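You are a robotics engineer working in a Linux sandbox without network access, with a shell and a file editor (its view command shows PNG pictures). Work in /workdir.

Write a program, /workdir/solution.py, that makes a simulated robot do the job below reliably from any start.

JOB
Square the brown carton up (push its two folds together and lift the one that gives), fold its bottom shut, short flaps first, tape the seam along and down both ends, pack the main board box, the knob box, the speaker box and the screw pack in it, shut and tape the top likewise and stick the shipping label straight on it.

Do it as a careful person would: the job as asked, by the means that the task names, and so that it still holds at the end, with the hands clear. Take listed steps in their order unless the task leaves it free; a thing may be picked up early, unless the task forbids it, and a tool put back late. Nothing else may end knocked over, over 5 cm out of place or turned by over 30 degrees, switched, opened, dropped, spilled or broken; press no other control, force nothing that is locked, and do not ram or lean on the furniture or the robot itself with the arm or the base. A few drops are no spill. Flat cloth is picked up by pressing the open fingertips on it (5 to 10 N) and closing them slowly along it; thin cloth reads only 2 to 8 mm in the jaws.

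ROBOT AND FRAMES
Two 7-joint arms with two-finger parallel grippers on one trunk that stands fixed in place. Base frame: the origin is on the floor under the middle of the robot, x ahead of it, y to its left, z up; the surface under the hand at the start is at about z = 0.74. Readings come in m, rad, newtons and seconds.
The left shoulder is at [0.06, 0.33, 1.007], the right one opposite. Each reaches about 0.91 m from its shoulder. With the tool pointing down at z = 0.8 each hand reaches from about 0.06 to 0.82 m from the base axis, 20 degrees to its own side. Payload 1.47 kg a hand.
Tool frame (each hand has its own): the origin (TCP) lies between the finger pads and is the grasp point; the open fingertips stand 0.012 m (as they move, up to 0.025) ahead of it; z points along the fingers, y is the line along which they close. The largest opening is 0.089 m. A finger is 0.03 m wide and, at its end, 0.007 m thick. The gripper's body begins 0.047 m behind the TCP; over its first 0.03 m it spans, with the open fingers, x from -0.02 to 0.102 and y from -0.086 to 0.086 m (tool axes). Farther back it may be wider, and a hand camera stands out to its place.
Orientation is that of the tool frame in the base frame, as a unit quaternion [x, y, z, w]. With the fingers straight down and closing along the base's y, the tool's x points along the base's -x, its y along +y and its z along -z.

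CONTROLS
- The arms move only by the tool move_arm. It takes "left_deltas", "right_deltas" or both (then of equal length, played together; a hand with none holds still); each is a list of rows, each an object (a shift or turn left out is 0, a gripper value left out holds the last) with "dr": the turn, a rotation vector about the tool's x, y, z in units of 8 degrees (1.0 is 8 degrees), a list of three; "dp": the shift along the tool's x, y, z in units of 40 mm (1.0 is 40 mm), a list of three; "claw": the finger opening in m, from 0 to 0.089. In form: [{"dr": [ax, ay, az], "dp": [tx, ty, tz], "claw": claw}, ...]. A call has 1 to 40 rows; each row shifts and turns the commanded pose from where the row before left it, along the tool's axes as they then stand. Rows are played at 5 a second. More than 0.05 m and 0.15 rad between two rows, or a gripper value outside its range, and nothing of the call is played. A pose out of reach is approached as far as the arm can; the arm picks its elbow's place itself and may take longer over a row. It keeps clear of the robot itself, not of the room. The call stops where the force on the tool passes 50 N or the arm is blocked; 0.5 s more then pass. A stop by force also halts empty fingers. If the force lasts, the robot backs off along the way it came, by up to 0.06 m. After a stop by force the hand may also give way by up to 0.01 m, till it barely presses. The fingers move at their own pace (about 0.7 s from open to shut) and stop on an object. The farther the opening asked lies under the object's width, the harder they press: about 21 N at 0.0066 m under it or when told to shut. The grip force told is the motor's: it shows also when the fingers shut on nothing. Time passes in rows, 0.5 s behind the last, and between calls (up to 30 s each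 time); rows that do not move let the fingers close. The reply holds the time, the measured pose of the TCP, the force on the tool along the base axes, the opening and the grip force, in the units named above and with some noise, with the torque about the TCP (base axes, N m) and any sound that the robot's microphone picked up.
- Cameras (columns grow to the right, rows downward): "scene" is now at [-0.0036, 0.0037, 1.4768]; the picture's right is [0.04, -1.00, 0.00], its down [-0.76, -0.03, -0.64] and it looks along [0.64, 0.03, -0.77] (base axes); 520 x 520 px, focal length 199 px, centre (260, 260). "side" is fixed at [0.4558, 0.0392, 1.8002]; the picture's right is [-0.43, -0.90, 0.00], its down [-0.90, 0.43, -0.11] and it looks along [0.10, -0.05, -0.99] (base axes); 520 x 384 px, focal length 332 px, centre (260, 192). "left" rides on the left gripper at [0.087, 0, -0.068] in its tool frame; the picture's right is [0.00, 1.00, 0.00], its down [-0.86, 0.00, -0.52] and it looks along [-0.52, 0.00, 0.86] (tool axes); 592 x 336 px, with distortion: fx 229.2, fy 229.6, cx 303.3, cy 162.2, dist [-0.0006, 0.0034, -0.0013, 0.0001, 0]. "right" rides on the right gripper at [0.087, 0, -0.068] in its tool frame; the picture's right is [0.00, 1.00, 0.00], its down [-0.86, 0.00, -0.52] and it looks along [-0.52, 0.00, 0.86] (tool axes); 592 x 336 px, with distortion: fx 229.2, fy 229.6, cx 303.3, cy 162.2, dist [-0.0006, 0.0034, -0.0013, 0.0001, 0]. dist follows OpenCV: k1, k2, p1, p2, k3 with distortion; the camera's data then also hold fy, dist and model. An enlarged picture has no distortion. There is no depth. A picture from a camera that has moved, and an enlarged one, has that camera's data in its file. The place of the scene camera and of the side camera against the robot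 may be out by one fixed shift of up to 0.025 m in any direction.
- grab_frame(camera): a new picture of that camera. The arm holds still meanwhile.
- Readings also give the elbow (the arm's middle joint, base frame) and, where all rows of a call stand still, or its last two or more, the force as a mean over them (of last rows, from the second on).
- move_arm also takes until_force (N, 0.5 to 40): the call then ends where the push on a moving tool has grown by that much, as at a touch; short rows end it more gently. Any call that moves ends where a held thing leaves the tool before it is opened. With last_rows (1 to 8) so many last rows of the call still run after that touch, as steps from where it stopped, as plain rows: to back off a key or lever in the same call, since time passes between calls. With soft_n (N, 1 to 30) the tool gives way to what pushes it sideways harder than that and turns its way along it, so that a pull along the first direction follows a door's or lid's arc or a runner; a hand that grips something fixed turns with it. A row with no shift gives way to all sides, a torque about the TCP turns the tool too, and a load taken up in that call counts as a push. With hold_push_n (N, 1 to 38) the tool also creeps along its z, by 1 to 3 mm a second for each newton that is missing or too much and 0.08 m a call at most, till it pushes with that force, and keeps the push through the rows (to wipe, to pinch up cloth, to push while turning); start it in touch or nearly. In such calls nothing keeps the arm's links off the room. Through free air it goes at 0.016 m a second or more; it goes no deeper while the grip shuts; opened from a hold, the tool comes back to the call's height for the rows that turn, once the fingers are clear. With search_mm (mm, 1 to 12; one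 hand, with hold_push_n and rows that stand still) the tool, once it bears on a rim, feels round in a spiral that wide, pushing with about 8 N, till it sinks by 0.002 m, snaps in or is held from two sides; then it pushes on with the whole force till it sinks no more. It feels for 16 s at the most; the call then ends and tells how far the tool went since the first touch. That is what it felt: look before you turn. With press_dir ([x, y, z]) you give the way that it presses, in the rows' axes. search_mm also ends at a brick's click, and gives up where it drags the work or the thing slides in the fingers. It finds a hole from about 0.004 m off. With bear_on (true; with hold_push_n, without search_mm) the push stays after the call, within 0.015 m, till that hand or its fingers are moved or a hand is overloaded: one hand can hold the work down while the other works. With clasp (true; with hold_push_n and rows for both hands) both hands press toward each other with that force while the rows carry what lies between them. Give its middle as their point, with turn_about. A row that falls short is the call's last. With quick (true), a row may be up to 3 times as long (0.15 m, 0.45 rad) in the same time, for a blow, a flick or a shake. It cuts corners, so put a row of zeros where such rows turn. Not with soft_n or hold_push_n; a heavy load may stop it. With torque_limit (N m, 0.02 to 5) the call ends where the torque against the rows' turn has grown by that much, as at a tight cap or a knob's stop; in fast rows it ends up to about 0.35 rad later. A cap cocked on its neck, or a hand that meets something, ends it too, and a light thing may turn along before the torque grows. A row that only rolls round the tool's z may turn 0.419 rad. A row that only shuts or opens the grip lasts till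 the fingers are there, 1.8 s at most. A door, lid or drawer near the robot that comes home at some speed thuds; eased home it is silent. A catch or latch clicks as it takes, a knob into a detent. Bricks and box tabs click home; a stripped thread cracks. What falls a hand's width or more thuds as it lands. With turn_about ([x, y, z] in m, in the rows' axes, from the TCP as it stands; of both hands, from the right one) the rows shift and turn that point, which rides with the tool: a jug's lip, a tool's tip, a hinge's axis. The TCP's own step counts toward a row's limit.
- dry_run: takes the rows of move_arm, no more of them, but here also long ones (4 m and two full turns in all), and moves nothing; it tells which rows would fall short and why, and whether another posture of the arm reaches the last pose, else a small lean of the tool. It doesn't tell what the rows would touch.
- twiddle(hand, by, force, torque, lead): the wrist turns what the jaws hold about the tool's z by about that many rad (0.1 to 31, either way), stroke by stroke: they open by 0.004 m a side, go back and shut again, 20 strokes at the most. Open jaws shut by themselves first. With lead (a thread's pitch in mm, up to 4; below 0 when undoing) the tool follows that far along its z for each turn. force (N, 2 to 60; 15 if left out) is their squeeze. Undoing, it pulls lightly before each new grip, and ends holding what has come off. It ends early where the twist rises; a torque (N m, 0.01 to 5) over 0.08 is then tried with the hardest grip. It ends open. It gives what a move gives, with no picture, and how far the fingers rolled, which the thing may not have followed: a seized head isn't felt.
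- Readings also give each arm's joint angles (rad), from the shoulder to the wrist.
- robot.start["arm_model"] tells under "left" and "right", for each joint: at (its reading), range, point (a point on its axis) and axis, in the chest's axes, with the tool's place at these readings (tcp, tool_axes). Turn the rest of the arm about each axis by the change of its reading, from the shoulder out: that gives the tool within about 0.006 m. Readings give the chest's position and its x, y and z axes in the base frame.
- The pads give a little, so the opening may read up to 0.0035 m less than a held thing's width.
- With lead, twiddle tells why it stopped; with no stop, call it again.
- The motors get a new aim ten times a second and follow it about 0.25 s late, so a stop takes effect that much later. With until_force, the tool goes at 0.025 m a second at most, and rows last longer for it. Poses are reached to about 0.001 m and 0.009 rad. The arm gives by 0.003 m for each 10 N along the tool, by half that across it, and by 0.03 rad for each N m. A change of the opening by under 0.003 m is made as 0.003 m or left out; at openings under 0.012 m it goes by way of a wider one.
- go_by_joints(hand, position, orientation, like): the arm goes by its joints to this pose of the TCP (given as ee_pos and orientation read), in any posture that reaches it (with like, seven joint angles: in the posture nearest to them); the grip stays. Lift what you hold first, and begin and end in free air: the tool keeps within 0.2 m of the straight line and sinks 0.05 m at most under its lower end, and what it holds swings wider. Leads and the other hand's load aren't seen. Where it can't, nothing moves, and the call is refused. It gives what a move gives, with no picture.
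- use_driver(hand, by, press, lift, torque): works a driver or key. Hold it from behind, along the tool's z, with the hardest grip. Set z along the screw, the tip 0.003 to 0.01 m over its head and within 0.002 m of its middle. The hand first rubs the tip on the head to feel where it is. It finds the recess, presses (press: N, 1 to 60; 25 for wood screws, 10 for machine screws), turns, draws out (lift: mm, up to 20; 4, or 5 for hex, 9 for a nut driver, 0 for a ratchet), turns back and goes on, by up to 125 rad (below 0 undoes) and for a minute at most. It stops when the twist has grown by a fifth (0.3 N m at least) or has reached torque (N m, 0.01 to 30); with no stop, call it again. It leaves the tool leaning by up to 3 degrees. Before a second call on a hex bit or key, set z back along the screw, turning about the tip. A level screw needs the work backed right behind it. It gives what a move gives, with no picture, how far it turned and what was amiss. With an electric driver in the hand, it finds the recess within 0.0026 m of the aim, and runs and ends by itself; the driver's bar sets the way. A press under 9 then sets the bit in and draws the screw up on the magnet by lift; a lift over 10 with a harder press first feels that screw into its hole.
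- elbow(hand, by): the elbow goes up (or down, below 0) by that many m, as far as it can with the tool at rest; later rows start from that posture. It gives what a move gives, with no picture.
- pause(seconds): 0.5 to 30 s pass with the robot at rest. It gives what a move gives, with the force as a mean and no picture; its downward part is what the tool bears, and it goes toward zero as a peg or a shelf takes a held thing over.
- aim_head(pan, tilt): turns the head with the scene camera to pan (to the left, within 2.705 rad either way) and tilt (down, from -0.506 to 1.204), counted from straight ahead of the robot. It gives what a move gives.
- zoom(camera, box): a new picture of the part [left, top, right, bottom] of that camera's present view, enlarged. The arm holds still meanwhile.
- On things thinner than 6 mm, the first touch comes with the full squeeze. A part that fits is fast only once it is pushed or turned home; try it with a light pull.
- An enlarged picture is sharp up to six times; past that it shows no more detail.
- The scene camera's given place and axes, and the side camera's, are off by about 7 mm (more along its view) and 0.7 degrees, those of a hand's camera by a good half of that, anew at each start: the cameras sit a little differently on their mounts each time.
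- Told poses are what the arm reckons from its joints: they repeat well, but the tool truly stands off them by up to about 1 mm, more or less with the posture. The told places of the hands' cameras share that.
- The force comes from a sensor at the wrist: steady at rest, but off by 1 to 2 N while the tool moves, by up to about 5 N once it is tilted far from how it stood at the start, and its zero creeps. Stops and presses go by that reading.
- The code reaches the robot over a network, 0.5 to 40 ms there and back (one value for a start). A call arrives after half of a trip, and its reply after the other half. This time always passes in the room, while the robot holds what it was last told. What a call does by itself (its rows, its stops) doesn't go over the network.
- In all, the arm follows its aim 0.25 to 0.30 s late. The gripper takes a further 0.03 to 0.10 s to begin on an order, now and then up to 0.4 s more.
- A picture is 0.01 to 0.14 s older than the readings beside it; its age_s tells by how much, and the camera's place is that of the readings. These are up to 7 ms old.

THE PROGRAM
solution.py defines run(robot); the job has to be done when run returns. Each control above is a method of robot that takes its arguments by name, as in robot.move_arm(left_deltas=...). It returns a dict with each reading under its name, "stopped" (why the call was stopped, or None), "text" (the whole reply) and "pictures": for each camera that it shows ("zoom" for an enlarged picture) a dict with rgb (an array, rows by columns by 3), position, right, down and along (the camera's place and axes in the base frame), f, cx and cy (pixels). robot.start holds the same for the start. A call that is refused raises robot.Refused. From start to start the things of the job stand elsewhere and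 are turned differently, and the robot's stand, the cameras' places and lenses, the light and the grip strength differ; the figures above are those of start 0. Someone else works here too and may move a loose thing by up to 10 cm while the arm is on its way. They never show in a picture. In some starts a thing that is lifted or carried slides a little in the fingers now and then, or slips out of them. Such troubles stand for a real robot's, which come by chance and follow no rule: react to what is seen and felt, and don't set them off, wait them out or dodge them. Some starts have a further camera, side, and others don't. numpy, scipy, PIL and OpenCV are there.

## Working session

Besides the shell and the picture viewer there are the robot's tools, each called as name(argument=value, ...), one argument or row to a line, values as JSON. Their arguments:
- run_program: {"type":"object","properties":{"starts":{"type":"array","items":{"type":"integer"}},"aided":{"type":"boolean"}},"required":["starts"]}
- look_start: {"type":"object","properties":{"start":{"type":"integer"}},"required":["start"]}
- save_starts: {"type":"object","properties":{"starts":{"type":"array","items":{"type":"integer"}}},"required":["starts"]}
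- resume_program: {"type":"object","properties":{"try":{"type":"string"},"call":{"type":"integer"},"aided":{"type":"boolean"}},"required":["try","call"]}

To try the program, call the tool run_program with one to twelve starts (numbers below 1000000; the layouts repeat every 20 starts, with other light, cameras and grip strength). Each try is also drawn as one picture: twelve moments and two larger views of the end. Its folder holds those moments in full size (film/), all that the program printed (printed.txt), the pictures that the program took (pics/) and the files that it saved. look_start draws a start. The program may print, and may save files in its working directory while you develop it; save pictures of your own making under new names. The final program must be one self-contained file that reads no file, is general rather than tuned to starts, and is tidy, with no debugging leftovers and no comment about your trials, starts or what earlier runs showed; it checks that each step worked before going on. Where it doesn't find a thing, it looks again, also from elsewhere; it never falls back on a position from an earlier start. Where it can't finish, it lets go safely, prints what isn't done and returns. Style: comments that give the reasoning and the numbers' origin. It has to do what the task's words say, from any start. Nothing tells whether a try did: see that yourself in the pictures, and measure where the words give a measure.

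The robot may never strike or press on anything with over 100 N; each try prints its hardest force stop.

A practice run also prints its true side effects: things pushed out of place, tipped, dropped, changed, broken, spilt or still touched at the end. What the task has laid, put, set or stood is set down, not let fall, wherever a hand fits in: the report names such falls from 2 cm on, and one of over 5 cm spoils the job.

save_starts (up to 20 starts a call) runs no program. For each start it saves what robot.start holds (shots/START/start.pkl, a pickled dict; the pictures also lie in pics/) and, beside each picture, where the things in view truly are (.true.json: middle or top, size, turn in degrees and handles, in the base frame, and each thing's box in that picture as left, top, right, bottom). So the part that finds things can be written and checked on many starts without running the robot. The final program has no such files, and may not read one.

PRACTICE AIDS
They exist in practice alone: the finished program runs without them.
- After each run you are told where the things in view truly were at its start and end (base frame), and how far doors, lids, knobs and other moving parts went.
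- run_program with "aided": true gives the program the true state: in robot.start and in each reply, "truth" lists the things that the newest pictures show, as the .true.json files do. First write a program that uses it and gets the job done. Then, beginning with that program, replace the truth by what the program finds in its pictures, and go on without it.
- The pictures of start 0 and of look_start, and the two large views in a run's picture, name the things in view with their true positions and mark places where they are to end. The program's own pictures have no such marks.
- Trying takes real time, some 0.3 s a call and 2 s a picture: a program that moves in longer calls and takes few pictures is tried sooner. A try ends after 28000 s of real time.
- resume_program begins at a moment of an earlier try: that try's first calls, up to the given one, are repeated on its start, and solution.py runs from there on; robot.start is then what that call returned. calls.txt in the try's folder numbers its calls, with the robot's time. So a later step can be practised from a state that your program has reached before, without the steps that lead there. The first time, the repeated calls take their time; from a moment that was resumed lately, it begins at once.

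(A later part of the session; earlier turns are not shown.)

```bash
cd /workdir/src; sed -n 1,340p p5.py
```

```text
# ---------------------------------------------------------------- hand poses at the carton

class Rim(NamedTuple):
    """A frame on the carton: m runs along the long walls, and h across them, to the right of m."""
    c: np.ndarray
    m: np.ndarray
    h: np.ndarray

    def at(self, m=0.0, h=0.0, z=0.0):
        return self.c + self.m * m + self.h * h + Z * z


def rim_of(spot, height):
    return Rim(vec(spot.x, spot.y, TABLE + height), heading(spot.yaw), heading(spot.yaw - 90))


def squeezing(rim, hand, angle):
    """Closed fingers on the flat carton's fold, when the end wall at the raised fold has come up by angle.

    The right hand goes round that wall's hinge. The left hand is the stop, and leans out of the way of the other end
    wall. Both draw the carton to the right, so that the leaning hand stays over the place that the carton has left."""
    c, s = cs(angle)
    slide, radius = 0.073 * (1 - c), 0.173 - min(0.013, angle * 0.0005)
    if hand == 'left':
        m, z, lean = 0.116, 0.002 + angle * 0.0001, 5 + 0.39 * angle
    else:
        m, z, lean = -0.115 - radius * c, max(0.002 + radius * s, 0.0045), min(15 + 0.4 * angle, 50)
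    return placing((0, SIDE[hand] * 0.007, TIP), rim.at(m - slide, z=z), leaning(SIDE[hand] * rim.m, lean, rim.h))


def folding(hinge, out, angle, lean, radius=0.068):
    """Closed fingers on the outside of a flap that is folded in by angle."""
    c, s = cs(angle)
    along, normal, R = Z * c - out * s, out * c + Z * s, leaning(out, lean, out)
    nearest = (box(0.015, 0.007, (0,)) @ R.T @ normal).min()
    return placing((0, 0, TIP), hinge + along * radius + normal * (0.002 - nearest), R)


def side_pinch(rim, angle):
    """The long flap at +h, folded in by angle and held by its side edge, which leaves the space over the carton free."""
    c, s = cs(angle)
    along = Z * c - rim.h * s
    return Pose(rim.at(0.113, 0.091, -0.0015) + along * 0.068, frame(-rim.m * cs(65)[1] - along * cs(65)[0], -along))


def top_pinch(rim):
    """The upright long flap at -h, held from above."""
    return Pose(rim.at(h=-0.091, z=0.08), frame(-Z, -rim.m))


# The gun is held just behind its roll, where its weight twists the grip least. Its roller is 0.012 in radius.
GUN_GRASP, HANDLE, ROLLER = Pose(vec(-0.04, 0, 0.038), frame(-Z, X)), 0.021, vec(0.1415, -0.036, 0.029)


def taping(rim, m, z, lean):
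    """The gun with its roller's axis at m and z, and its handle leant from upright toward +m."""
    c, s = cs(lean)
    return placing(ROLLER, rim.at(m, z=z), np.column_stack([-Z * c - rim.m * s, Z * s - rim.m * c, -rim.h]))


def label_pinch(point, ahead, pitch):
    """Fingertips at point, one over and one under a label that runs on along ahead."""
    c, s = cs(pitch)
    return placing((0, 0, TIP), point, frame(ahead * c - Z * s, np.cross(ahead, Z)))


def grasps(shape, tilts):
    """Ways to hold an item across its width, as the tool's poses in its frame. The fingers end 4 mm over the table."""
    alongs = (0, -0.012, 0.012) if shape.size[0] > 0.06 else (0,)
    for tilt in tilts:
        for turn in np.arange(0, 360, max(shape.period, 30)):
            for along in alongs:
                point = heading(turn) * along + Z * (0.015 + 0.012 * abs(cs(tilt)[1]))
                yield placing((0, 0, 0.012), point, leaning(heading(turn), tilt, heading(turn)))


# The hand fits only into the middle of the carton, its camera along the seam. So each item goes in there, at this
# m and h, and the long ones are then pushed aside to the last h. That puts all four side by side on the floor.
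SLOTS = {'main board box': (-0.051, -0.008, -0.058), 'knob box': (0.051, -0.008, -0.063),
         'speaker box': (-0.036, 0.011, None), 'screw pack': (0.036, 0.011, None)}
INSIDE, OVER = vec(LONG, WIDE) - 0.004, 0.197    # lifted by OVER from the floor, an item passes over the flaps


# ---------------------------------------------------------------- the job

class Job:
    def __init__(self, robot):
        self.bot = Bot(robot)
        self.scene = Scene(self.bot)
        self.held = {}           # for a hand that holds something: its name, the grasp and the width
        self.height = UPENDED    # of the rim that is uppermost
        self.across = self.along = self.gun_home = None

    def steps(self):
        closing = [('fold the short flaps of the %s in', self.fold_short_flaps),
                   ('fold one long flap of the %s in', self.fold_far_flap),
                   ('turn the seam of the %s toward the robot', lambda: self.swing(self.along)),
                   ('fold the other long flap of the %s in', self.fold_last_flap),
                   ('tape the %s', self.tape)]
        return [('find the things', self.look_round),
                ('make room', self.make_room),
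                ('square the carton up', self.square_up),
                ('stand it on its head', self.tip_up),
                *[(what % 'bottom', step) for what, step in closing],
                ('turn it over', self.turn_over),
                ('turn it across', lambda: self.swing(self.across)),
                *[('pack the ' + name, lambda name=name: self.pack(name)) for name in SLOTS],
                *[(what % 'top', step) for what, step in closing],
                ('stick the label on', self.stick_label),
                ('tidy up', self.tidy_up)]

    def look_round(self):
        """The work spots lie where both arms work well, and far enough from the table's edge to carry the carton."""
        self.scene.survey()
        edge = next(x for x in np.arange(0.1, 0.6, 0.005) if self.scene.margin((x, -0.15)) > 0)
        self.across, self.along = Spot(max(0.47, edge + 0.075), -0.135, 90), Spot(max(0.5, edge + 0.11), -0.15, 180)
        self.gun_home = self.scene.spots['gun']

    # ------------------------------------------------------------ taking and setting down

    def is_easy(self, hand, *paths):
        return all(self.bot.plan(hand, path)[1].min() < 2 for path in paths)

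    def room(self, name, at, width):
        """How near the hand comes to other things when it goes down on this one."""
        return gap(hand_outline(width + 0.016), [at.backed(0.13), at], self.bot.obstacles(name))

    def take(self, hand, name, grasp, width, way=()):
        """Grips a thing on the table and lifts it, after a last look with the hand's camera."""
        bot, scene = self.bot, self.scene
        shape, spot = scene.shapes[name], scene.spots[name]
        bot.reach(hand, spot.pose.then(grasp).backed(0.13), spot.pose.then(grasp), *way)
        bot.grip(hand, 0.089)
        bot.move(**{hand: spot.pose.then(grasp).backed(0.05)}, step=0.025)
        expect(scene.look(name, shape, spot, 0.02, hand, 10), 'the %s is not where it was' % name)
        if shape.period < 30:
            scene.note(name, shape, scene.spots[name]._replace(yaw=spot.yaw))
        expect(scene.spots[name].matches(spot, 0.012, 10), 'the %s has been moved' % name)
        at = scene.spots[name].pose.then(grasp)
        bot.move(**{hand: at.backed(0.045)}, claw=width + 0.016, rest=3)
        bot.touch(hand, at, 6)
        expect(np.linalg.norm(bot.pose(hand).p - at.p) < 0.004, 'the fingers met something at the ' + name)
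        expect(abs(bot.grip(hand, 0) - width) < 0.005, 'the fingers missed the ' + name)
        self.held[hand] = name, grasp, width
        bot.loads[hand] = grasp.inverse().carries(np.vstack(shape.parts + shape.bulk))
        del bot.solids[name]
        bot.move(**{hand: [at.raised(0.02), at.raised(0.1)]}, step=0.015)
        self.check_hold(hand)

    def check_hold(self, hand):
        name, _, width = self.held[hand]
        if self.bot.opening(hand) < width - 0.006:
            self.forget(hand)
            raise Stuck('the %s slipped out of the fingers' % name)

    def forget(self, hand):
        name = self.held.pop(hand)[0]
        self.bot.loads[hand] = np.zeros((0, 3))
        self.scene.note(name, self.scene.shapes[name], self.scene.spots[name])

    def set_down(self, hand, spot, floor=0.0, over=0.1, slowly=0.025):
        """Lowers what the hand holds till it stands, lets go and backs off."""
        bot = self.bot
        name, grasp, width = self.held[hand]
        at = spot.pose.raised(floor).then(grasp)
        bot.reach(hand, at.raised(over), at)
        self.check_hold(hand)
        bot.move(**{hand: at.raised(slowly)}, step=0.02, rest=1)
        bot.touch(hand, at.raised(-0.012), 4)
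        self.check_hold(hand)
        if bot.pose(hand).p[2] - at.p[2] > 0.015:
            bot.move(**{hand: at.raised(over)}, step=0.02)
            raise Stuck('the %s came down on something' % name)
        bot.grip(hand, width + 0.01)
        self.scene.spots[name] = spot
        self.forget(hand)
        bot.sync(hand)
        bot.leave(**{hand: Z * (0.032 if floor else over)})

    def let_go(self):
        """Puts back what the hands hold, and takes them out of the way."""
        bot = self.bot
        bot.sync(*HANDS)
        for hand in HANDS:
            try:
                if hand not in self.held:
                    bot.grip(hand, min(bot.opening(hand) + 0.008, 0.089))
                    bot.leave(**{hand: -0.03 * bot.pose(hand).R[:, 2]})
                bot.leave(**{hand: Z * np.clip(TABLE + 0.33 - bot.pose(hand).p[2], 0, 0.22)})
                if hand in self.held:
                    self.set_down(hand, self.scene.spots[self.held[hand][0]])
                bot.park(hand)
            except (Stuck, bot.robot.Refused) as trouble:
                print('The %s hand could not get clear: %s' % (hand, trouble))

    # ------------------------------------------------------------ making room

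    def squeeze_room(self, hand, u, solids):
        """How near a hand comes to the solids when it squares the carton, working u off the fold's middle."""
        rim = rim_of(self.scene.spots['carton'], 0)
        path = [squeezing(rim, hand, angle).shifted(rim.h * u) for angle in range(0, 121, 10)]
        first = path[0].shifted(rim.m * (0.005 if hand == 'left' else -0.013))
        return gap(hand_outline(0), [first.raised(0.1), first] + path, solids)

    def squeeze_place(self):
        solids = self.bot.obstacles('carton')
        return max((0, -0.015, 0.015, -0.03, 0.03),
                   key=lambda u: min([0.012] + [self.squeeze_room(hand, u, solids) for hand in HANDS]))

    def hinders(self, shape, spot):
        """Whether a thing at this spot would be in the way of squaring the carton or of the work on it."""
        zone = Solid(Spot(self.along.x + 0.04, self.along.y, 0), (0.46, 0.36, 0.1))
        if zone.distance(spot.pose.carries(np.vstack(shape.parts + shape.bulk))).min() < 0:
            return True
        flat = self.scene.shapes['carton'] is FLAT
        return flat and min(self.squeeze_room(hand, self.squeeze_place(), shape.solids(spot)) for hand in HANDS) < 0.006

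    def make_room(self):
        scene = self.scene
        scene.locate('carton', turn=45)
        for name in ITEMS:
            scene.locate(name)
            if self.hinders(ITEMS[name], scene.spots[name]):
                self.move_aside(name)
        scene.locate('gun')
        spot = scene.spots['gun']
        if self.hinders(GUN, spot):
            aside = [spot._replace(y=spot.y - dy) for dy in np.arange(0.03, 0.16, 0.01)]
            target = next((s for s in aside if not self.hinders(GUN, s._replace(y=s.y + 0.01))), aside[-1])
            self.take('right', 'gun', GUN_GRASP, HANDLE)
            self.set_down('right', target)
            self.bot.park('right')

    def move_aside(self, name):
        """Sets an item on a free spot that the left hand reaches with ease."""
        shape, spot, width = ITEMS[name], self.scene.spots[name], ITEMS[name].size[1]
        others, corners = self.bot.obstacles(name), np.vstack(shape.parts)
        places = sorted(block(np.arange(0.3, 0.7, 0.02), np.arange(0.08, 0.42, 0.02), (0,)),
                        key=lambda p: math.dist(p[:2], (0.5, 0.2)))
        free = [s for p in places for s in (Spot(*p[:2], yaw) for yaw in (0, 90, 180, 270))
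                if self.scene.margin(s) > shape.size[0] / 2 + 0.015 and gap(corners, [s.pose], others) > 0.03]
        free = [s for s in free[:60] if not self.hinders(shape, s)]
        for grasp in grasps(shape, (0, 15, -15, 28, -28, 40, -40)):
            at = spot.pose.then(grasp)
            for hand in HANDS if self.room(name, at, width) > 0.002 else ():
                if self.is_easy(hand, [at.backed(0.13), at]):
                    for target in free[:12]:
                        to = target.pose.then(grasp)
                        if self.room(name, to, width) > 0.01 and self.is_easy(hand, [to.raised(0.1), to]):
                            self.take(hand, name, grasp, width)
                            self.set_down(hand, target)
                            self.bot.park(hand)
                            return
        raise Stuck('the %s cannot be taken' % name)

    # ------------------------------------------------------------ moving the carton

    def approach(self, **paths):
        """Brings the hands to the starts of their paths, and makes sure that the carton has not been moved meanwhile."""
        spot = self.scene.spots['carton']
        for hand, path in paths.items():
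            self.bot.reach(hand, *path)
        if not self.scene.stands('carton'):
            self.bot.park(*paths)
            self.scene.locate('carton', turn=45)
            expect(self.scene.spots['carton'].matches(spot, 0.004, 2), 'the carton has been moved')
            for hand, path in paths.items():
                self.bot.reach(hand, *path)

    def see_carton(self, around=None, shut=False, hands=HANDS):
        self.scene.locate('carton', standing(self.height, shut), around, hands=hands, turn=45)
        return rim_of(self.scene.spots['carton'], self.height)

    def square_up(self):
        """Pushes the folds together and lifts the one that gives.

        Card springs back by half at first and less the longer it is held, so the walls are held at 135 degrees
        till they stay square."""
        bot, scene = self.bot, self.scene
        self.make_room()
        spot, u = scene.spots['carton'], self.squeeze_place()
        rim = rim_of(spot, 0)

        def way(hand, *angles):
            return [squeezing(rim, hand, angle).shifted(rim.h * u) for angle in angles]

        beside = {'left': way('left', 0)[0].shifted(rim.m * 0.005), 'right': way('right', 0)[0].shifted(rim.m * -0.013)}
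        self.approach(**{h: [beside[h].raised(0.1), beside[h]] + way(h, 40, 80, 120) for h in HANDS})
        bot.move(**{h: beside[h].raised(0.06) for h in HANDS}, claw=0, rest=3)
        for hand in HANDS:
            bot.touch(hand, beside[hand].raised(-0.006), 4)
            expect(bot.pose(hand).p[2] - beside[hand].p[2] < 0.003, 'a finger did not get down beside the fold')
        bot.move(**beside)
        bot.move(**{h: way(h, 0) for h in HANDS}, step=0.002, rest=2)
        bot.move(**{h: way(h, 4, 7, 10, 15, 20, 25, 30) for h in HANDS}, step=0.003)
        bot.move(**{h: way(h, *range(40, 121, 10)) for h in HANDS}, step=0.006)
        arc = [way('right', a)[0].shifted(rim.m * 0.073 * (cs(120)[0] - cs(a)[0])) for a in range(120, 39, -10)]
        hold = 10
        for _ in range(4):
            bot.call('pause', seconds=hold)
            bot.move(right=arc, step=0.008)
            bot.call('pause', seconds=2)
            tube = scene.locate('carton', TUBE, Spot(*rim.at(-0.13)[:2], spot.yaw), 0.05, (), 20)
            lean = math.degrees(math.asin(tube.R[:, 2] @ tube.R[:, 0]))
            print('lean', lean)
            if lean > -2:
                break
            hold = min(-0.8 * lean, 15)
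            bot.move(right=arc[::-1], step=0.008)
        expect(abs(lean) < 8, 'the carton does not stay square')
        bot.leave(left=rim.m * 0.02 + Z * 0.04, right=Z * 0.04)
        bot.leave(left=rim.m * 0.02 + Z * 0.18, right=Z * 0.08)

    def carry(self, hold, across):
        """Clasps the carton between the half-open fingers of both hands, and carries it.

        hold(hand, share, lift, out) is a hand's pose at a share of the way, out from the wall along across."""
        bot, shares = self.bot, np.linspace(0, 1, 19)

        def both(*how):
            return {hand: hold(hand, *how) for hand in HANDS}

        def squeeze():
            return (bot.force('left') - bot.force('right')) @ across / 2

        self.approach(**{h: [hold(h, 0, 0.12, 0.045), hold(h, 0, 0, 0.02)] + [hold(h, t, 0.04, 0) for t in shares[::2]]
                         + [hold(h, 1, 0, 0), hold(h, 1, 0.1, 0.04)] for h in HANDS})
        bot.move(**both(0, 0.11, 0.04), claw=0.06, rest=2)
        bot.move(**both(0, 0, 0.015), step=0.02, rest=3)
        zero = squeeze()
        for out in np.arange(0.003, -0.0111, -0.002):
            bot.move(**both(0, 0, out), step=0.003, rest=3)
            if squeeze() - zero > 7.5:
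                break
        print('squeeze', out, squeeze() - zero)
        expect(squeeze() - zero > 5, 'the hands do not meet the carton')
        bot.move(**both(0, 0.04, out), step=0.008)
        bot.move(**{h: [hold(h, t, 0.04, out) for t in shares] + [hold(h, 1, 0.01, out)] for h in HANDS}, step=0.012, turn=0.09)
        bot.move(**both(1, -0.001, out), step=0.003, rest=2)
```

```bash
cd /workdir/src; sed -n 341,662p p5.py
```

```text
        bot.move(**both(1, 0, 0.03), step=0.005)
        bot.sync(*HANDS)
        bot.move(**both(1, 0.1, 0.04))

    def tip_up(self):
        """Tips the lying carton onto its top flaps, which brings the bottom flaps up."""
        tube = self.scene.locate('carton', TUBE, turn=45)
        start, goal, middle = self.scene.spots['carton'], self.across, tube.carries((0, 0, WIDE))

        def hold(hand, share, lift, out):
            m, (c, s) = heading(start.yaw + (goal.yaw - start.yaw) * share), cs(90 * share)
            centre = middle + (goal.pose.p - middle) * share
            centre[2] = TABLE + lift + WIDE * c + (END - 0.001) * s
            R = rot(m, 90 * share - 50) @ leaning(SIDE[hand] * m, 50, SIDE[hand] * m)
            return placing((-0.015, 0, fingertip(0.06)), centre + SIDE[hand] * m * (LONG + out), R)

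        self.carry(hold, heading(start.yaw))
        self.see_carton(goal)

    def turn_over(self):
        """Rolls the carton half a turn between the hands. They lean from 30 degrees up to 30 down on the way,
        so that they come from above at both ends, and bear on whichever edge of the fingertips leads."""
        rim = self.see_carton(shut=True)
        spot = self.scene.spots['carton']

        def hold(hand, share, lift, out):
            (c, s), outward, lean = cs(180 * share), SIDE[hand] * rim.h, 30 - 60 * share
            height = lift + LONG * s + (0.112 * c if c > 0 else -0.0795 * c)
            roll, edge = rot(rim.h, -180 * share), math.copysign(0.015, lean)
            point = vec(spot.x, spot.y, TABLE + height) + roll @ (outward * (WIDE + out) + Z * edge)
            return placing((-edge, 0, fingertip(0.06)), point, roll @ frame(-outward * cs(lean)[0] - Z * cs(lean)[1], -Z))

        self.carry(hold, rim.h)
        self.height = UPRIGHT
        self.see_carton()

    def swing(self, goal):
        """Takes the carton by the top of a long flap and turns it to the goal."""
        bot = self.bot
        self.see_carton()
        spot = self.scene.spots['carton']
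        if spot.matches(goal, 0.012, 4):
            return
        way = [top_pinch(rim_of(Spot(*(vec(*spot) + (vec(*goal) - spot) * t)), self.height)) for t in np.linspace(0, 1, 8)]
        bot.park('left')
        self.approach(right=[way[0].raised(0.07)] + way + [way[-1].raised(0.07)])
        bot.grip('right', 0.06)
        bot.move(right=way[0], step=0.015)
        bot.grip('right', 0)
        bot.move(right=[pose.raised(0.002) for pose in way] + way[-1:], step=0.01, turn=0.06, rest=2)
        bot.grip('right', 0.04)
        bot.sync('right')
        bot.leave(right=Z * 0.07)
        self.scene.note('carton', standing(self.height), goal)
        self.see_carton()
        expect(self.scene.spots['carton'].matches(goal, 0.012, 4), 'the carton did not follow the hand')

    # ------------------------------------------------------------ closing

    def fold_short_flaps(self):
        """Folds both at once, so that their pushes cancel. Held well past level, they stay low."""
        bot = self.bot
        self.swing(self.across)
        rim = rim_of(self.scene.spots['carton'], self.height)

        def way(*angles):
            return {h: [folding(rim.at(SIDE[h] * 0.115), SIDE[h] * rim.m, a, 40 - min(a, 90) / 4) for a in angles] for h in HANDS}

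        self.approach(**{h: [path[0].raised(0.07)] + path for h, path in way(-20, 30, 80, 118).items()})
        bot.move(**{h: [path[0].raised(0.06), path[0]] for h, path in way(-20).items()}, step=0.015, claw=0, rest=3)
        zero = {h: bot.force(h) for h in HANDS}
        bot.move(**way(*range(-10, 111, 10), 118), step=0.01, rest=3)
        pushes = [np.linalg.norm(bot.force(h) - zero[h]) for h in HANDS]
        print('pushes', pushes)
        bot.call('pause', seconds=10)
        bot.move(**way(100, 80, 60, 40), step=0.01)
        bot.leave(left=Z * 0.08, right=Z * 0.08)
        expect(min(pushes) > 2, 'a short flap was not felt')

    def fold_far_flap(self):
        """The short flaps stand up a little and would catch the long one, so the right hand holds both down."""
        bot = self.bot
        self.swing(self.across)
        rim = rim_of(self.scene.spots['carton'], self.height)
        pin = placing((-0.015, 0, 0.014), rim.at(h=-0.005, z=-0.003), leaning(-rim.h, 15, rim.h))
        pinch, ready = side_pinch(rim, 0), side_pinch(rim, 0).shifted(rim.m * 0.05)
        bot.park('right')
        self.approach(left=[ready.raised(0.1), ready] + [side_pinch(rim, a) for a in (0, 40, 75)],
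                      right=[pin.raised(0.13), pin])
        bot.grip('right', 0.085)
        bot.move(left=[ready, pinch], step=0.015, claw=0.04)
        bot.grip('left', 0)
        bot.move(right=pin.raised(0.045), step=0.02, rest=3)
        zero = bot.force('right')
        bot.move(right=pin, step=0.008, rest=3)
        print('pin', bot.force('right') - zero)
        expect(1.2 < (bot.force('right') - zero)[2] < 25, 'the short flaps are not where they should be')
        bot.move(left=[side_pinch(rim, a) for a in range(5, 46, 5)], step=0.006)
        bot.leave(right=Z * 0.13 - rim.h * 0.03)
        bot.move(left=[side_pinch(rim, a) for a in range(50, 76, 5)], step=0.006)
        bot.call('pause', seconds=6)
        bot.move(left=[side_pinch(rim, a) for a in range(70, 44, -5)], step=0.006)
        bot.grip('left', 0.03)
        bot.leave(left=rim.m * 0.06)
        bot.leave(left=Z * 0.08)

    def fold_last_flap(self):
        """The left hand pins its flap, and with it the carton, while the right hand folds the other."""
        bot = self.bot
        self.swing(self.along)
        rim = rim_of(self.scene.spots['carton'], self.height)

        def way(hand, *angles):
            return [folding(rim.at(h=SIDE[hand] * 0.091), SIDE[hand] * rim.h, a, 25, 0.069 - 0.003 * SIDE[hand]) for a in angles]

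        first = {'left': way('left', 25)[0], 'right': way('right', -15)[0]}
        self.approach(**{h: [first[h].raised(0.07), first[h]] + way(h, 60, 94) for h in HANDS})
        bot.move(**{h: [first[h].raised(0.06), first[h]] for h in HANDS}, step=0.015, claw=0)
        bot.move(left=way('left', *range(34, 95, 10)), step=0.006)
        bot.press('left', 14)
        print('left', bot.pose('left').p[2] - way('left', 90)[0].p[2])
        expect(bot.pose('left').p[2] - way('left', 90)[0].p[2] < 0.008, 'a long flap does not go down')
        bot.move(right=way('right', *range(-6, 95, 10)), step=0.008, rest=3)
        print('right', bot.pose('right').p[2] - way('right', 90)[0].p[2], bot.force('right'))
        bot.call('pause', seconds=6)
        bot.sync('left')
        bot.move(**{h: way(h, 80, 65, 50, 35) for h in HANDS}, step=0.01)
        bot.leave(left=Z * 0.06, right=Z * 0.06)

    def tape(self):
        bot, scene = self.bot, self.scene
        bot.park('right')
        rim = self.see_carton()
        scene.locate('gun')
        seam = placing((0, 0, fingertip(0.07)), rim.at(0.075, z=0.005), frame(-Z, rim.m))
        self.approach(left=[seam.raised(0.1), seam, self.side_pin(rim).raised(0.02)])
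        bot.grip('left', 0.07)
        bot.move(left=seam, step=0.01)
        bot.press('left', 14)
        print('seam', bot.pose('left').p[2] - seam.p[2])
        expect(bot.pose('left').p[2] - seam.p[2] < 0.005, 'the flaps do not lie flat')
        rim = self.see_carton(shut=True, hands=())
        self.take('right', 'gun', GUN_GRASP, HANDLE)
        self.run_gun(rim)
        bot.sync('left')
        bot.leave(left=Z * 0.1)
        bot.park('left')
        self.set_down('right', self.gun_home if self.height == UPRIGHT else scene.spots['gun'])
        bot.park('right')
        self.see_carton(shut=True)

    @staticmethod
    def side_pin(rim):
        """Closed fingers on the left flap, clear of the gun's way."""
        R = leaning(rim.h, 35, rim.m)
        return placing((0, -0.007 * np.sign(R[2, 1]), TIP), rim.at(0.03, 0.068, 0.002), R)

    def run_gun(self, rim):
        """Rolls up the far end, along the seam and down the near end. Tape sticks where the roller bears with 3 N.

        The gun stays near upright while the left hand is ahead of it. For the near end it leans 56 degrees:
        with less its side plate meets the rim, with more its handle comes near the robot."""
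        bot, grasp = self.bot, self.held['right'][1]

        def tool(m, z, lean):
            return taping(rim, m, z, lean).then(grasp)

        aside = [tool(-0.1, 0.1, lean).shifted(-0.15 * rim.h) for lean in (56, 15)]
        bot.reach('right', *aside, tool(-0.155, 0.04, 15), tool(-0.13, -0.07, 15), tool(-0.117, 0.012, 15),
                  tool(-0.04, 0.012, 0), tool(0.125, 0.012, 56), tool(0.125, -0.07, 56), tool(0.24, -0.06, 8))
        zeros = []    # the force reading shifts with the hand's tilt
        for pose in aside:
            bot.move(right=pose, rest=5)
            zeros.append(bot.force('right'))
        self.check_hold('right')

        def roll(normal, *way):
            """Goes through these places; returns the force with which the carton bears on the roller."""
            bot.move(right=[tool(*place) for place in way], step=0.005, turn=0.05, rest=3)
            force = (bot.force('right') - zeros[1] - (zeros[0] - zeros[1]) * (way[-1][2] - 15) / 41) @ normal
            print('   roll', np.round(way[-1], 4), round(force, 1))
            return force

        bot.move(right=[tool(-0.155, 0.04, 15), tool(-0.15, -0.07, 15)], step=0.02)
        bot.heard = ''
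        for m in np.arange(-0.137, -0.112, 0.002):
            force = roll(-rim.m, (m, -0.07, 15))
            if force > 4.5:
                break
        expect(force > 3, 'the roller does not meet the carton')
        for z in (-0.06, -0.045, -0.03, -0.015, 0):
            m += np.clip(5 - force, -2, 2) * 0.0008    # hand and grip give about 1 mm for each N across the gun
            force = roll(-rim.m, (m, z, 15))
        z = 0.012
        force = roll(Z, *[(-LONG + (m + LONG) * cs(a)[0], z * cs(a)[1], 15) for a in (30, 60, 90)], (-0.11, z, 14))
        for m, lean in ((-0.095, 11), (-0.07, 6), (-0.04, 0), (0, 14), (0.04, 28), (0.08, 43), (0.11, 54)):
            z += np.clip(force - 8, -4, 4) * 0.0003 - 0.0008 * (m >= 0)
            force = roll(Z, (m, z, lean))
            if lean == 0:    # from here on the tape holds the flaps, and the left hand makes way
                pin = self.side_pin(rim)
                bot.sync('left')
                bot.leave(left=Z * 0.025)
                bot.grip('left', 0)
                bot.move(left=pin.raised(0.015))
                bot.move(left=pin, step=0.005)
                bot.press('left', 18)
        m = LONG + 0.008
        force = roll(rim.m, (LONG + 0.01, z, 56), (LONG + 0.011, 0, 56), (m, -0.006, 56))
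        for z in (-0.012, -0.025, -0.04, -0.055, -0.07):
            m += np.clip(force - 5, -3, 3) * 0.0007
            force = roll(rim.m, (m, z, 56))
        # Drawn away and stood up, the gun brings its blade onto the tape.
        bot.move(right=[tool(m, -0.06, lean) for m, lean in ((0.14, 52), (0.16, 42), (0.2, 22), (0.22, 15), (0.245, 8))],
                 step=0.007, turn=0.06)
        print('heard', bot.heard[-60:])
        bot.leave(right=-0.15 * rim.h + Z * 0.05)
        expect('snap' in bot.heard, 'the tape was not cut')

    # ------------------------------------------------------------ packing

    def way_in(self, name):
        """A grasp that suits both the table and the item's slot, the slot, and the hand's way there; or None."""
        shape, spot, carton = ITEMS[name], self.scene.spots[name], self.scene.spots['carton']
        width, place = shape.size[1], rim_of(carton, 0).at(*SLOTS[name][:2])
        for grasp in grasps(shape, (0, 10, -10)):
            at = spot.pose.then(grasp)
            for turn in np.arange(0, 360, max(shape.period, 30)) if self.room(name, at, width) > 0.002 else ():
                slot = Spot(*place[:2], carton.yaw + turn)
                to = slot.pose.raised(FLOOR).then(grasp)
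                way = [at.raised(FLOOR + OVER), to.raised(OVER), to]
                spread = abs(carton.pose.inverse().then(to).carries(hand_outline(width + 0.01))).max(0)
                if (spread[:2] < INSIDE - 0.004).all() and self.is_easy('left', [at.backed(0.13), at] + way):
                    return grasp, slot, way

    def pack(self, name):
        bot, scene, shape = self.bot, self.scene, ITEMS[name]
        bot.park(*HANDS)
        self.swing(self.across)
        scene.locate(name)
        plan = self.way_in(name)
        if not plan:
            self.swing(self.across._replace(y=self.across.y - 0.08))
            bot.park('right')
            self.move_aside(name)
            self.swing(self.across)
            bot.park('right')
            plan = self.way_in(name)
        expect(plan, 'the %s cannot be taken' % name)
        (grasp, slot, way), rim = plan, rim_of(scene.spots['carton'], FLOOR)
        self.take('left', name, grasp, shape.size[1], way)
        bot.move(left=way[0], step=0.03)
        self.approach(left=way[1:])
        self.set_down('left', slot, FLOOR, OVER, OVER - 0.01)
        del bot.solids[name]
        m, h, aside = SLOTS[name]
        if aside:
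            R = frame(-Z, -np.sign(m) * rim.m)
            start, end = (placing((0, 0, TIP), rim.at(np.sign(m) * 0.05, middle + shape.size[1] / 2 + reach, 0.005), R)
                          for middle, reach in ((h, 0.014), (aside, 0.009)))
            bot.grip('left', 0)
            bot.move(left=start.raised(0.032), step=0.01)
            bot.touch('left', start, 4)
            expect(bot.pose('left').p[2] - start.p[2] < 0.01, 'the fingers do not get down beside the ' + name)
            bot.move(left=[end, end.shifted(0.015 * rim.h)], step=0.006)
        bot.leave(left=Z * (way[1].p[2] - bot.aim['left'].p[2]))
        self.peek(name, rim)

    def peek(self, name, rim):
        self.scene.view('left', rim.at() + box(0.13, 0.13, (0,)))

    # ------------------------------------------------------------ the label

    def stick_label(self):
        """Peels the label off by its overhang, lays its far end down first and rubs it on."""
        bot, scene = self.bot, self.scene
        rim = self.see_carton(shut=True)
        scene.locate('label', turn=30)
        scene.overlook('left', scene.spots['label'])
        expect(scene.look('label', LABEL, scene.spots['label'], 0.03, 'left', 10), 'the label has been moved')
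        label = scene.spots['label'].pose
        edge, ahead = label.carries((-0.057, 0, 0.075)), label.R[:, 0]
        before, pinch, *pull = [label_pinch(edge + ahead * x + Z * z, ahead, 25) for x, z in (
            (-0.02, 0.012), (0.012, -0.003), (-0.01, 0.004), (-0.1, 0.02), (-0.1, 0.15))]
        bot.reach('left', before.backed(0.03).raised(0.08), before, pinch, *pull)
        bot.move(left=before, step=0.02, claw=0.025, rest=2)
        expect(scene.stands('label'), 'the label has been moved')
        bot.move(left=pinch, step=0.006, rest=2)
        bot.grip('left', 0)
        bot.move(left=pull[:2], step=0.006)
        bot.move(left=pull[2], step=0.02)

        # It droops, so it is lowered on an arc about the place for its far edge, beside the seam as the leaflet shows.
        def laying(angle, pitch):
            return label_pinch(rim.at(-0.057 + 0.103 * cs(angle)[0], 0.036, 0.0025 + 0.103 * cs(angle)[1]), -rim.m, pitch)

        def rubbing(m, h, z):
            return placing((0, 0, TIP), rim.at(m, h, z), leaning(unit(-rim.h - rim.m), 25, -rim.h))

        arc = [laying(*pair) for pair in ((36, 20), (28, 20), (20, 26), (13, 33), (8, 40))]
        away = [arc[-1].shifted(rim.m * 0.036 + Z * 0.01), arc[-1].shifted(rim.m * 0.05 + rim.h * 0.15 + Z * 0.1)]
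        bot.reach('left', arc[0].raised(0.04), *arc, *away)
        bot.reach('right', rubbing(-0.03, -0.12, 0.12), rubbing(-0.025, 0.036, 0.02))
        bot.grip('right', 0)
        bot.move(left=arc, step=0.006, rest=2)
        bot.move(right=rubbing(-0.025, 0.036, 0.03))
        bot.touch('right', rubbing(-0.025, 0.036, -0.01), 8)
        bot.move(left=arc[-1].raised(0.004), claw=0.008, rest=3)
        bot.move(left=away[0], step=0.004)
        bot.move(left=away[1], step=0.03)
        bot.sync('right')
        bot.leave(right=Z * 0.02)
        bot.park('left')
        for m in (0, 0.025, 0.045, -0.045):
            bot.move(right=rubbing(m, 0.036, 0.025))
            bot.touch('right', rubbing(m, 0.036, -0.01), 8)
            bot.leave(right=Z * 0.02)
        bot.leave(right=Z * 0.08)
        bot.park('right')
        self.see_carton(shut=True)

    def tidy_up(self):
        self.bot.park(*HANDS)
```

```bash
cd /workdir/src; cat devlog.py dv.sh dx.sh mk.sh t1.py sh.py ed.py; cat mock.py
```

```text
# ---- dev only
import builtins, pickle, os, time, traceback
np.set_printoptions(precision=4, suppress=True, linewidth=220)
class _Log:
    f = None; n = 0; pics = 0; truth = {}; keep = False; last = None
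def print(*a, **k):
    if _Log.f is None: _Log.f = open('log.txt', 'w')
    builtins.print(*a, **k, file=_Log.f, flush=True)
def truth(r):
    return {t['name']: t for t in r.get('truth') or []}
def state(T):
    c = T.get('brown carton')
    s = ' '.join('%s=%s' % (''.join(w[0] for w in n.split()[2:]), t['now']) for n, t in sorted(T.items()) if 'now' in t)
    return '%s %s' % (c and (c['centre'], c['yaw'], c['tilt']), s)
_call = Bot.call
def call(self, control, **a):
    _Log.n += 1
    try:
        r = _call(self, control, **a)
    except self.robot.Refused as e:
        print('   REFUSED', _Log.n, control, str(e)[:200]); raise
    _Log.last = r
    if control not in ('zoom', 'grab_frame'):
        keep = ('_ee_pos', '_contact_force', '_mean force', '_torque', '_gripper_', '_joint angles')
        fr = '/'.join(f.name for f in traceback.extract_stack()[-6:-1] if f.name not in ('play', '<genexpr>', 'call'))
        with open('replies.txt', 'a') as f:
            f.write('%d t=%.1f %s %s %s\n' % (_Log.n, r['clock'], fr, {k: v for k, v in a.items() if 'deltas' not in k and k not in ('position', 'orientation', 'like', 'press_dir')}, r['stopped'] or ''))
            for h in HANDS:
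                if h + '_deltas' in a or a.get('hand') == h or control == 'pause':
                    f.write('    %s aim %s ' % (h, self.aim[h].p.round(4).tolist()) + ' '.join('%s=%s' % (k[1:6], r[h + k + ('width' if k == '_gripper_' else '')]) for k in keep if h + k + ('width' if k == '_gripper_' else '') in r) + ' g=%s\n' % r[h + '_gripper_force'])
            for l in r['text'].split('\n'):
                if l.startswith('heard'): f.write('    ' + l[:100] + '\n')
    if truth(r): _Log.truth = truth(r)
    extra = [l[:130] for l in r['text'].split('\n') if not l.startswith(('left_', 'right_', 'chest', 'head ', 'clock', 'stops so far', 'left joints', 'right joints')) and 'rip' not in l[:12] and 'as much as was asked' not in l]
    if extra and control not in ('zoom', 'grab_frame'): print('   !! call', _Log.n, control, extra)
    if control == 'go_by_joints': print('   joints', _Log.n, a['hand'], np.round(a['like'], 1), 't=%.0f' % r['clock'])
    if control == 'zoom':
        _Log.pics += 1
        if _Log.keep:
            pic = r['pictures']['zoom']; d = {'truth': r.get('truth'), 'camera': a['camera'], 'pic': dict(pic)}; d['pic']['rgb'] = cv2.imencode('.png', pic['rgb'])[1]
            pickle.dump(d, open('v%03d.pkl' % _Log.n, 'wb'))
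    return r
Bot.call = call
def tspot(T, n, shape):
    key = {'gun': 'blue tape gun', 'label': 'shipping label', 'carton': 'brown carton'}.get(n, n)
    if key not in T: return None
    t = T[key]; c = t['centre']
    if n == 'carton':
        if shape.size[2] > 0.05 and shape is not TUBE and 'brown carton inside' in T: c = T['brown carton inside']['top']
        return Spot(c[0], c[1], t['yaw'] + 180)
    if n == 'gun': return Spot(*(vec(*c) - 0.017 * heading(t['yaw'] + 90))[:2], t['yaw'])
    if n == 'leaflet': return Spot(*(vec(*c) - 0.0965 * heading(t['yaw'] + 90))[:2], t['yaw'] + 90)
    return Spot(c[0], c[1], t['yaw'] + 90)
_search = View.search
def search(self, *a, **k):
    r = _search(self, *a, **k); _Log.share = r[1]; return r
View.search = search
_look = Scene.look
def look(self, name, shape, around, radius, camera='scene', *a, **k):
    pose = _look(self, name, shape, around, radius, camera, *a, **k)
    s = tspot(_Log.truth, name, shape); e = ''
    if s and pose is not None:
        d = pose.p - s.pose.p; e = 'err %.1f %.1f %.1f' % (d[0] * 1000, d[1] * 1000, wrapped(spot_of(pose).yaw - s.yaw, shape.period))
    print('  look', _Log.n, name, camera, 'NONE' if pose is None else np.round(self.spots[name], 3), '%.2f' % _Log.share, e, state(_Log.truth) if name == 'carton' else '')
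    return pose
Scene.look = look
_stands = Scene.stands
def stands(self, name):
    r = _stands(self, name)
    if not r: print('  NOT STANDING', _Log.n, name)
    return r
Scene.stands = stands
_calibrate = calibrate
def calibrate(*a):
    r = _calibrate(*a); print('  calibrate', r[0] and np.array(list(r[0].values())).round(4).tolist(), r[2]); return r
#!/bin/bash
# dv.sh LAST TRIES [rundir step [patch]]  -> dev build
cd /workdir/src
if [ -n "$3" ]; then R="('$3', $4)"; grep "^#$4 " ../runs/$3/log.txt; else R=None; fi
echo "KEEP = True; LAST = $1; TRIES = $2; RESUME = $R; PATCH = '''$5'''" > /tmp/cfg.py
cat p1.py p2.py p3.py p4.py p5.py devlog.py /tmp/cfg.py x2.py > ../solution.py
python3 -c "import ast;ast.parse(open('/workdir/solution.py').read())"
#!/bin/bash
cd /workdir/src; cat p1.py p2.py p3.py p4.py p5.py devlog.py x2.py $1 > ../solution.py
python3 -c "import ast;ast.parse(open('/workdir/solution.py').read())"
#!/bin/bash
cd /workdir/src; cat "$@" > /workdir/solution.py; python3 -m pyflakes /workdir/solution.py 2>/dev/null | grep -v redefinition

def run(robot):
    print(robot.start['text'])
    bot = Bot.__new__(Bot); bot.robot = robot; bot.heard = ''; bot.last = robot.start; bot.aim = {h: bot.pose(h) for h in HANDS}; _Log.keep = True
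    bot.call('zoom', camera='left', box=[0, 0, 592, 336]); bot.call('zoom', camera='scene', box=[200, 200, 300, 300])
# sh.py run cols scale n n n ... : montage of saved zooms
import sys
from vload import *
run = glob.glob('/workdir/runs/%s*' % sys.argv[1])[0]
ns = [int(a) for a in sys.argv[4:]]
montage([vload('%s/v%03d.pkl' % (run, n))['pic']['rgb'] for n in ns], int(sys.argv[2]), scale=float(sys.argv[3]), names=ns)
def sub(f, *pairs):
    s = open(f).read()
    for a, b in zip(pairs[::2], pairs[1::2]):
        assert s.count(a) == 1, (s.count(a), a)
        s = s.replace(a, b)
    open(f, 'w').write(s)
# dry run of the job with a kinematic robot and a scene that always confirms the program's expectation
import sys, pickle, time, traceback, builtins
for f in 'p1 p2 p3 p4 p5 p6'.split(): exec(compile(open(f + '.py').read(), f + '.py', 'exec'))
np.set_printoptions(precision=3, suppress=True, linewidth=200)
L = pickle.load(open('layouts.pkl', 'rb'))
EDGE = [.43, .43, .38, .26, .42, .32, .38, .43, .32, .32, .32, .33, .32, .2, .43, .22, .31, .37, .37, .32]
VERBOSE = '-v' in sys.argv
def out(*a): builtins.print(*a, flush=True)
def print(*a, **k):
    if a and str(a[0]).startswith(('Trouble', 'The ', 'Not done')): out('  ', *a)
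def where():
    fr = [f for f in traceback.extract_stack() if f.filename == 'p5.py']
    return '/'.join('%s:%d' % (f.name, f.lineno) for f in fr if f.name != '<lambda>')
def expect(c, trouble):
    if not c and not any(w in trouble for w in ('felt', 'do not meet', 'does not meet', 'not where they', 'not cut', 'did not get down', 'missed')):
        raise Stuck(trouble + ' @' + where())
class Fake:
    class Refused(Exception): pass
    def __init__(s, n):
        s.start = pickle.load(open('../shots/%d/start.pkl' % n, 'rb')); b = Bot(s); s.arms = b.arms
        s.q = {h: b.joints(h) for h in HANDS}; s.cmd = {h: s.fk(h) for h in HANDS}; s.w = {h: 0.089 for h in HANDS}; s.t = 0; s.calls = 0
        for h in HANDS:
            s.start[h + '_ee_pos'] = s.cmd[h].p; s.start[h + '_orientation'] = Rotation.from_matrix(s.cmd[h].R).as_quat()
        s.notes = {}; s.job = None; s.jumps = 0
    def fk(s, h):
        p, R, _, _ = s.arms[h].forward(s.q[h]); return Pose(p[0], R[0])
    def reply(s, text=''):
        s.calls += 1
        r = {'stopped': None, 'text': text, 'clock': s.t}
        for h in HANDS:
            p = s.fk(h)
            r.update({h + '_ee_pos': p.p, h + '_orientation': Rotation.from_matrix(p.R).as_quat(), h + '_contact_force': [0, 0, 0],
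                      h + '_gripper_width': s.w[h], h + '_joint angles': s.q[h][0]})
        return r
    def note(s, kind, v):
        k = (kind, where().split(':')[0] if not VERBOSE else where())
        if k not in s.notes or v < s.notes[k][0]: s.notes[k] = (v, where())
    def watch(s):
        links = {h: s.arms[h].links(s.q[h])[0] for h in HANDS}
        g = np.linalg.norm(links['left'][:, None] - links['right'], axis=2).min()
        if g < 0.135: s.note('arm-arm', g)
        b = s.job.bot
        for h in HANDS:
            a = s.arms[h]; m = np.minimum(s.q[h] - a.low, a.high - s.q[h]).min()
            if m < 0.08: s.note('limit ' + h, m)
            pts = s.fk(h).carries(hand_outline(s.w[h]))
            for name, sol in b.solids.items():
                if name == 'carton': continue
                d = min(x.distance(pts).min() for x in sol)
                if d < 0.004 and not any(w in where() for w in ('take', 'set_down')) and not (name == 'label' and 'stick' in where()): s.note('hand %s %s' % (h, name), d)
                if len(b.loads[h]):
                    d = min(x.distance(s.fk(h).carries(b.loads[h])).min() for x in sol)
                    if d < 0.004: s.note('load %s %s' % (h, name), d)
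            for name, sol in b.solids.items():
                d = clearance(links[h][:-2], sol).min()
                if d < 0.06 and not (name == "carton" and d > 0.025): s.note('links %s %s' % (h, name), d)
            if pts[:, 2].min() < TABLE - 0.001 and 'set_down' not in where() and 'square_up' not in where(): s.note('table ' + h, pts[:, 2].min() - TABLE)
        d = np.linalg.norm(s.fk('left').carries(b.outline('left'))[:, None] - s.fk('right').carries(b.outline('right')), axis=2).min()
        if d < 0.02: s.note('hand-hand', d)
    def move_arm(s, until_force=None, hold_push_n=None, bear_on=None, press_dir=None, **D):
        D = {k[:-7]: v for k, v in D.items()}
        assert len({len(v) for v in D.values()}) == 1 and 1 <= len(next(iter(D.values()))) <= 40
        for i in range(len(next(iter(D.values())))):
            for h, rows in D.items():
                r = rows[i]; dp = np.array(r['dp']) * 0.04; dr = np.array(r['dr']) * math.radians(8)
                assert np.linalg.norm(dp) <= 0.05 and np.linalg.norm(dr) <= 0.15, (dp, dr)
                s.cmd[h] = s.cmd[h].then(Pose(dp, Rotation.from_rotvec(dr).as_matrix()))
                if 'claw' in r:
                    assert 0 <= r['claw'] <= 0.089
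                    s.w[h] = r['claw']
                    fr = sys._getframe()
                    while fr and fr.f_code.co_name != 'take': fr = fr.f_back
                    if fr and r['claw'] == 0: s.w[h] = fr.f_locals['width']
                for _ in range(4):
                    s.q[h], e, _ = s.arms[h].step(s.q[h], s.cmd[h]); s.q[h] = np.clip(s.q[h], s.arms[h].low, s.arms[h].high)
                if e[0] > 0.004:
                    s.cmd[h] = s.fk(h); return s.reply(h + ' hand out of reach @' + where())
            s.t += 0.2; s.watch()
        s.t += 0.5
        return s.reply('heard: snap')
    def go_by_joints(s, hand, position, orientation, like):
        q0 = s.q[hand]; s.jumps += 1
        if VERBOSE: out('    joints', hand, np.round(like, 1), where())
        for t in np.linspace(0, 1, 12): s.q[hand] = q0 + (np.array([like]) - q0) * t; s.watch()
        s.cmd[hand] = Pose(vec(*position), Rotation.from_quat(orientation).as_matrix())
        for _ in range(3): s.q[hand], e, _ = s.arms[hand].step(s.q[hand], s.cmd[hand])
        s.t += 4; return s.reply()
    def pause(s, seconds): s.t += seconds; return s.reply()
    def aim_head(s, **k): return s.reply()
def survey(self):
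    n = self.bot.robot.n; l = L[n]; e = EDGE[n]; self.bot.park(*HANDS)
    self.table = np.float32([[e, -0.75], [e + 0.7, -0.75], [e + 0.7, 0.45], [e, 0.45]]).reshape(-1, 1, 2)
    self.note('carton', FLAT, Spot(*l['carton'])); self.note('gun', GUN, Spot(*l['gun'])); self.note('label', LABEL, Spot(*l['shipping label']))
    self.note('leaflet', LEAFLET, Spot(e + 0.465, -0.25, 0))
    for k in ITEMS: self.note(k, ITEMS[k], Spot(*l[k]))
    spot = self.spots['carton']
    for hand in HANDS:
        for lean, x, back, height in ((31, -1, 0.1, 0.24), (0, 1, 0.08, 0.27)):
            pose = spot.pose.then(Pose(vec(-0.09 + SIDE[hand] * 0.05, back, height), leaning(Y, lean, x * Y))); self.bot.reach(hand, pose.shifted(self.bot.arms[hand].pull(pose.p, 0.64)))
        self.bot.park(hand)
def look(self, name, shape, around, radius, camera='scene', turn=180):
    return self.note(name, shape, around).pose
Scene.survey = survey; Scene.look = look; Scene.stands = lambda s, n: True; Scene.view = lambda *a: None
_init = Job.__init__
def init(self, robot): _init(self, robot); robot.job = self
Job.__init__ = init
_plan = Bot.plan
_reach = Bot.reach
def reach(self, hand, *path):
    try: _reach(self, hand, *path)
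    except Stuck as e: raise Stuck(str(e) + ' @' + where())
    other = HANDS[hand == 'left']
    st = self.arms[hand].strain(self.joints(hand), subdivided(list(path)), self.obstacles(), self.arms[other].links(self.joints(other))[0])[0]
    if st > 2.5: self.robot.note('strain ' + hand, -st)
Bot.reach = reach
_aside = Job.move_aside
def aside(self, name):
    a = self.scene.spots[name]; _aside(self, name); out('   aside', name, np.round(a, 2), '->', np.round(self.scene.spots[name], 2))
Job.move_aside = aside
for n in [int(a) for a in sys.argv[1:] if a[0] != '-']:
    t0 = time.time(); r = Fake(n); r.n = n; out('== layout', n)
    try: run(r)
    except Exception: out(traceback.format_exc()[-900:])
    for (k, _), (v, w) in r.notes.items(): out('   %s %.3f %s' % (k, v, w))
    out('   sim %.0f s, %d calls, %d jumps, cpu %.0f' % (r.t, r.calls, r.jumps, time.time() - t0))
```

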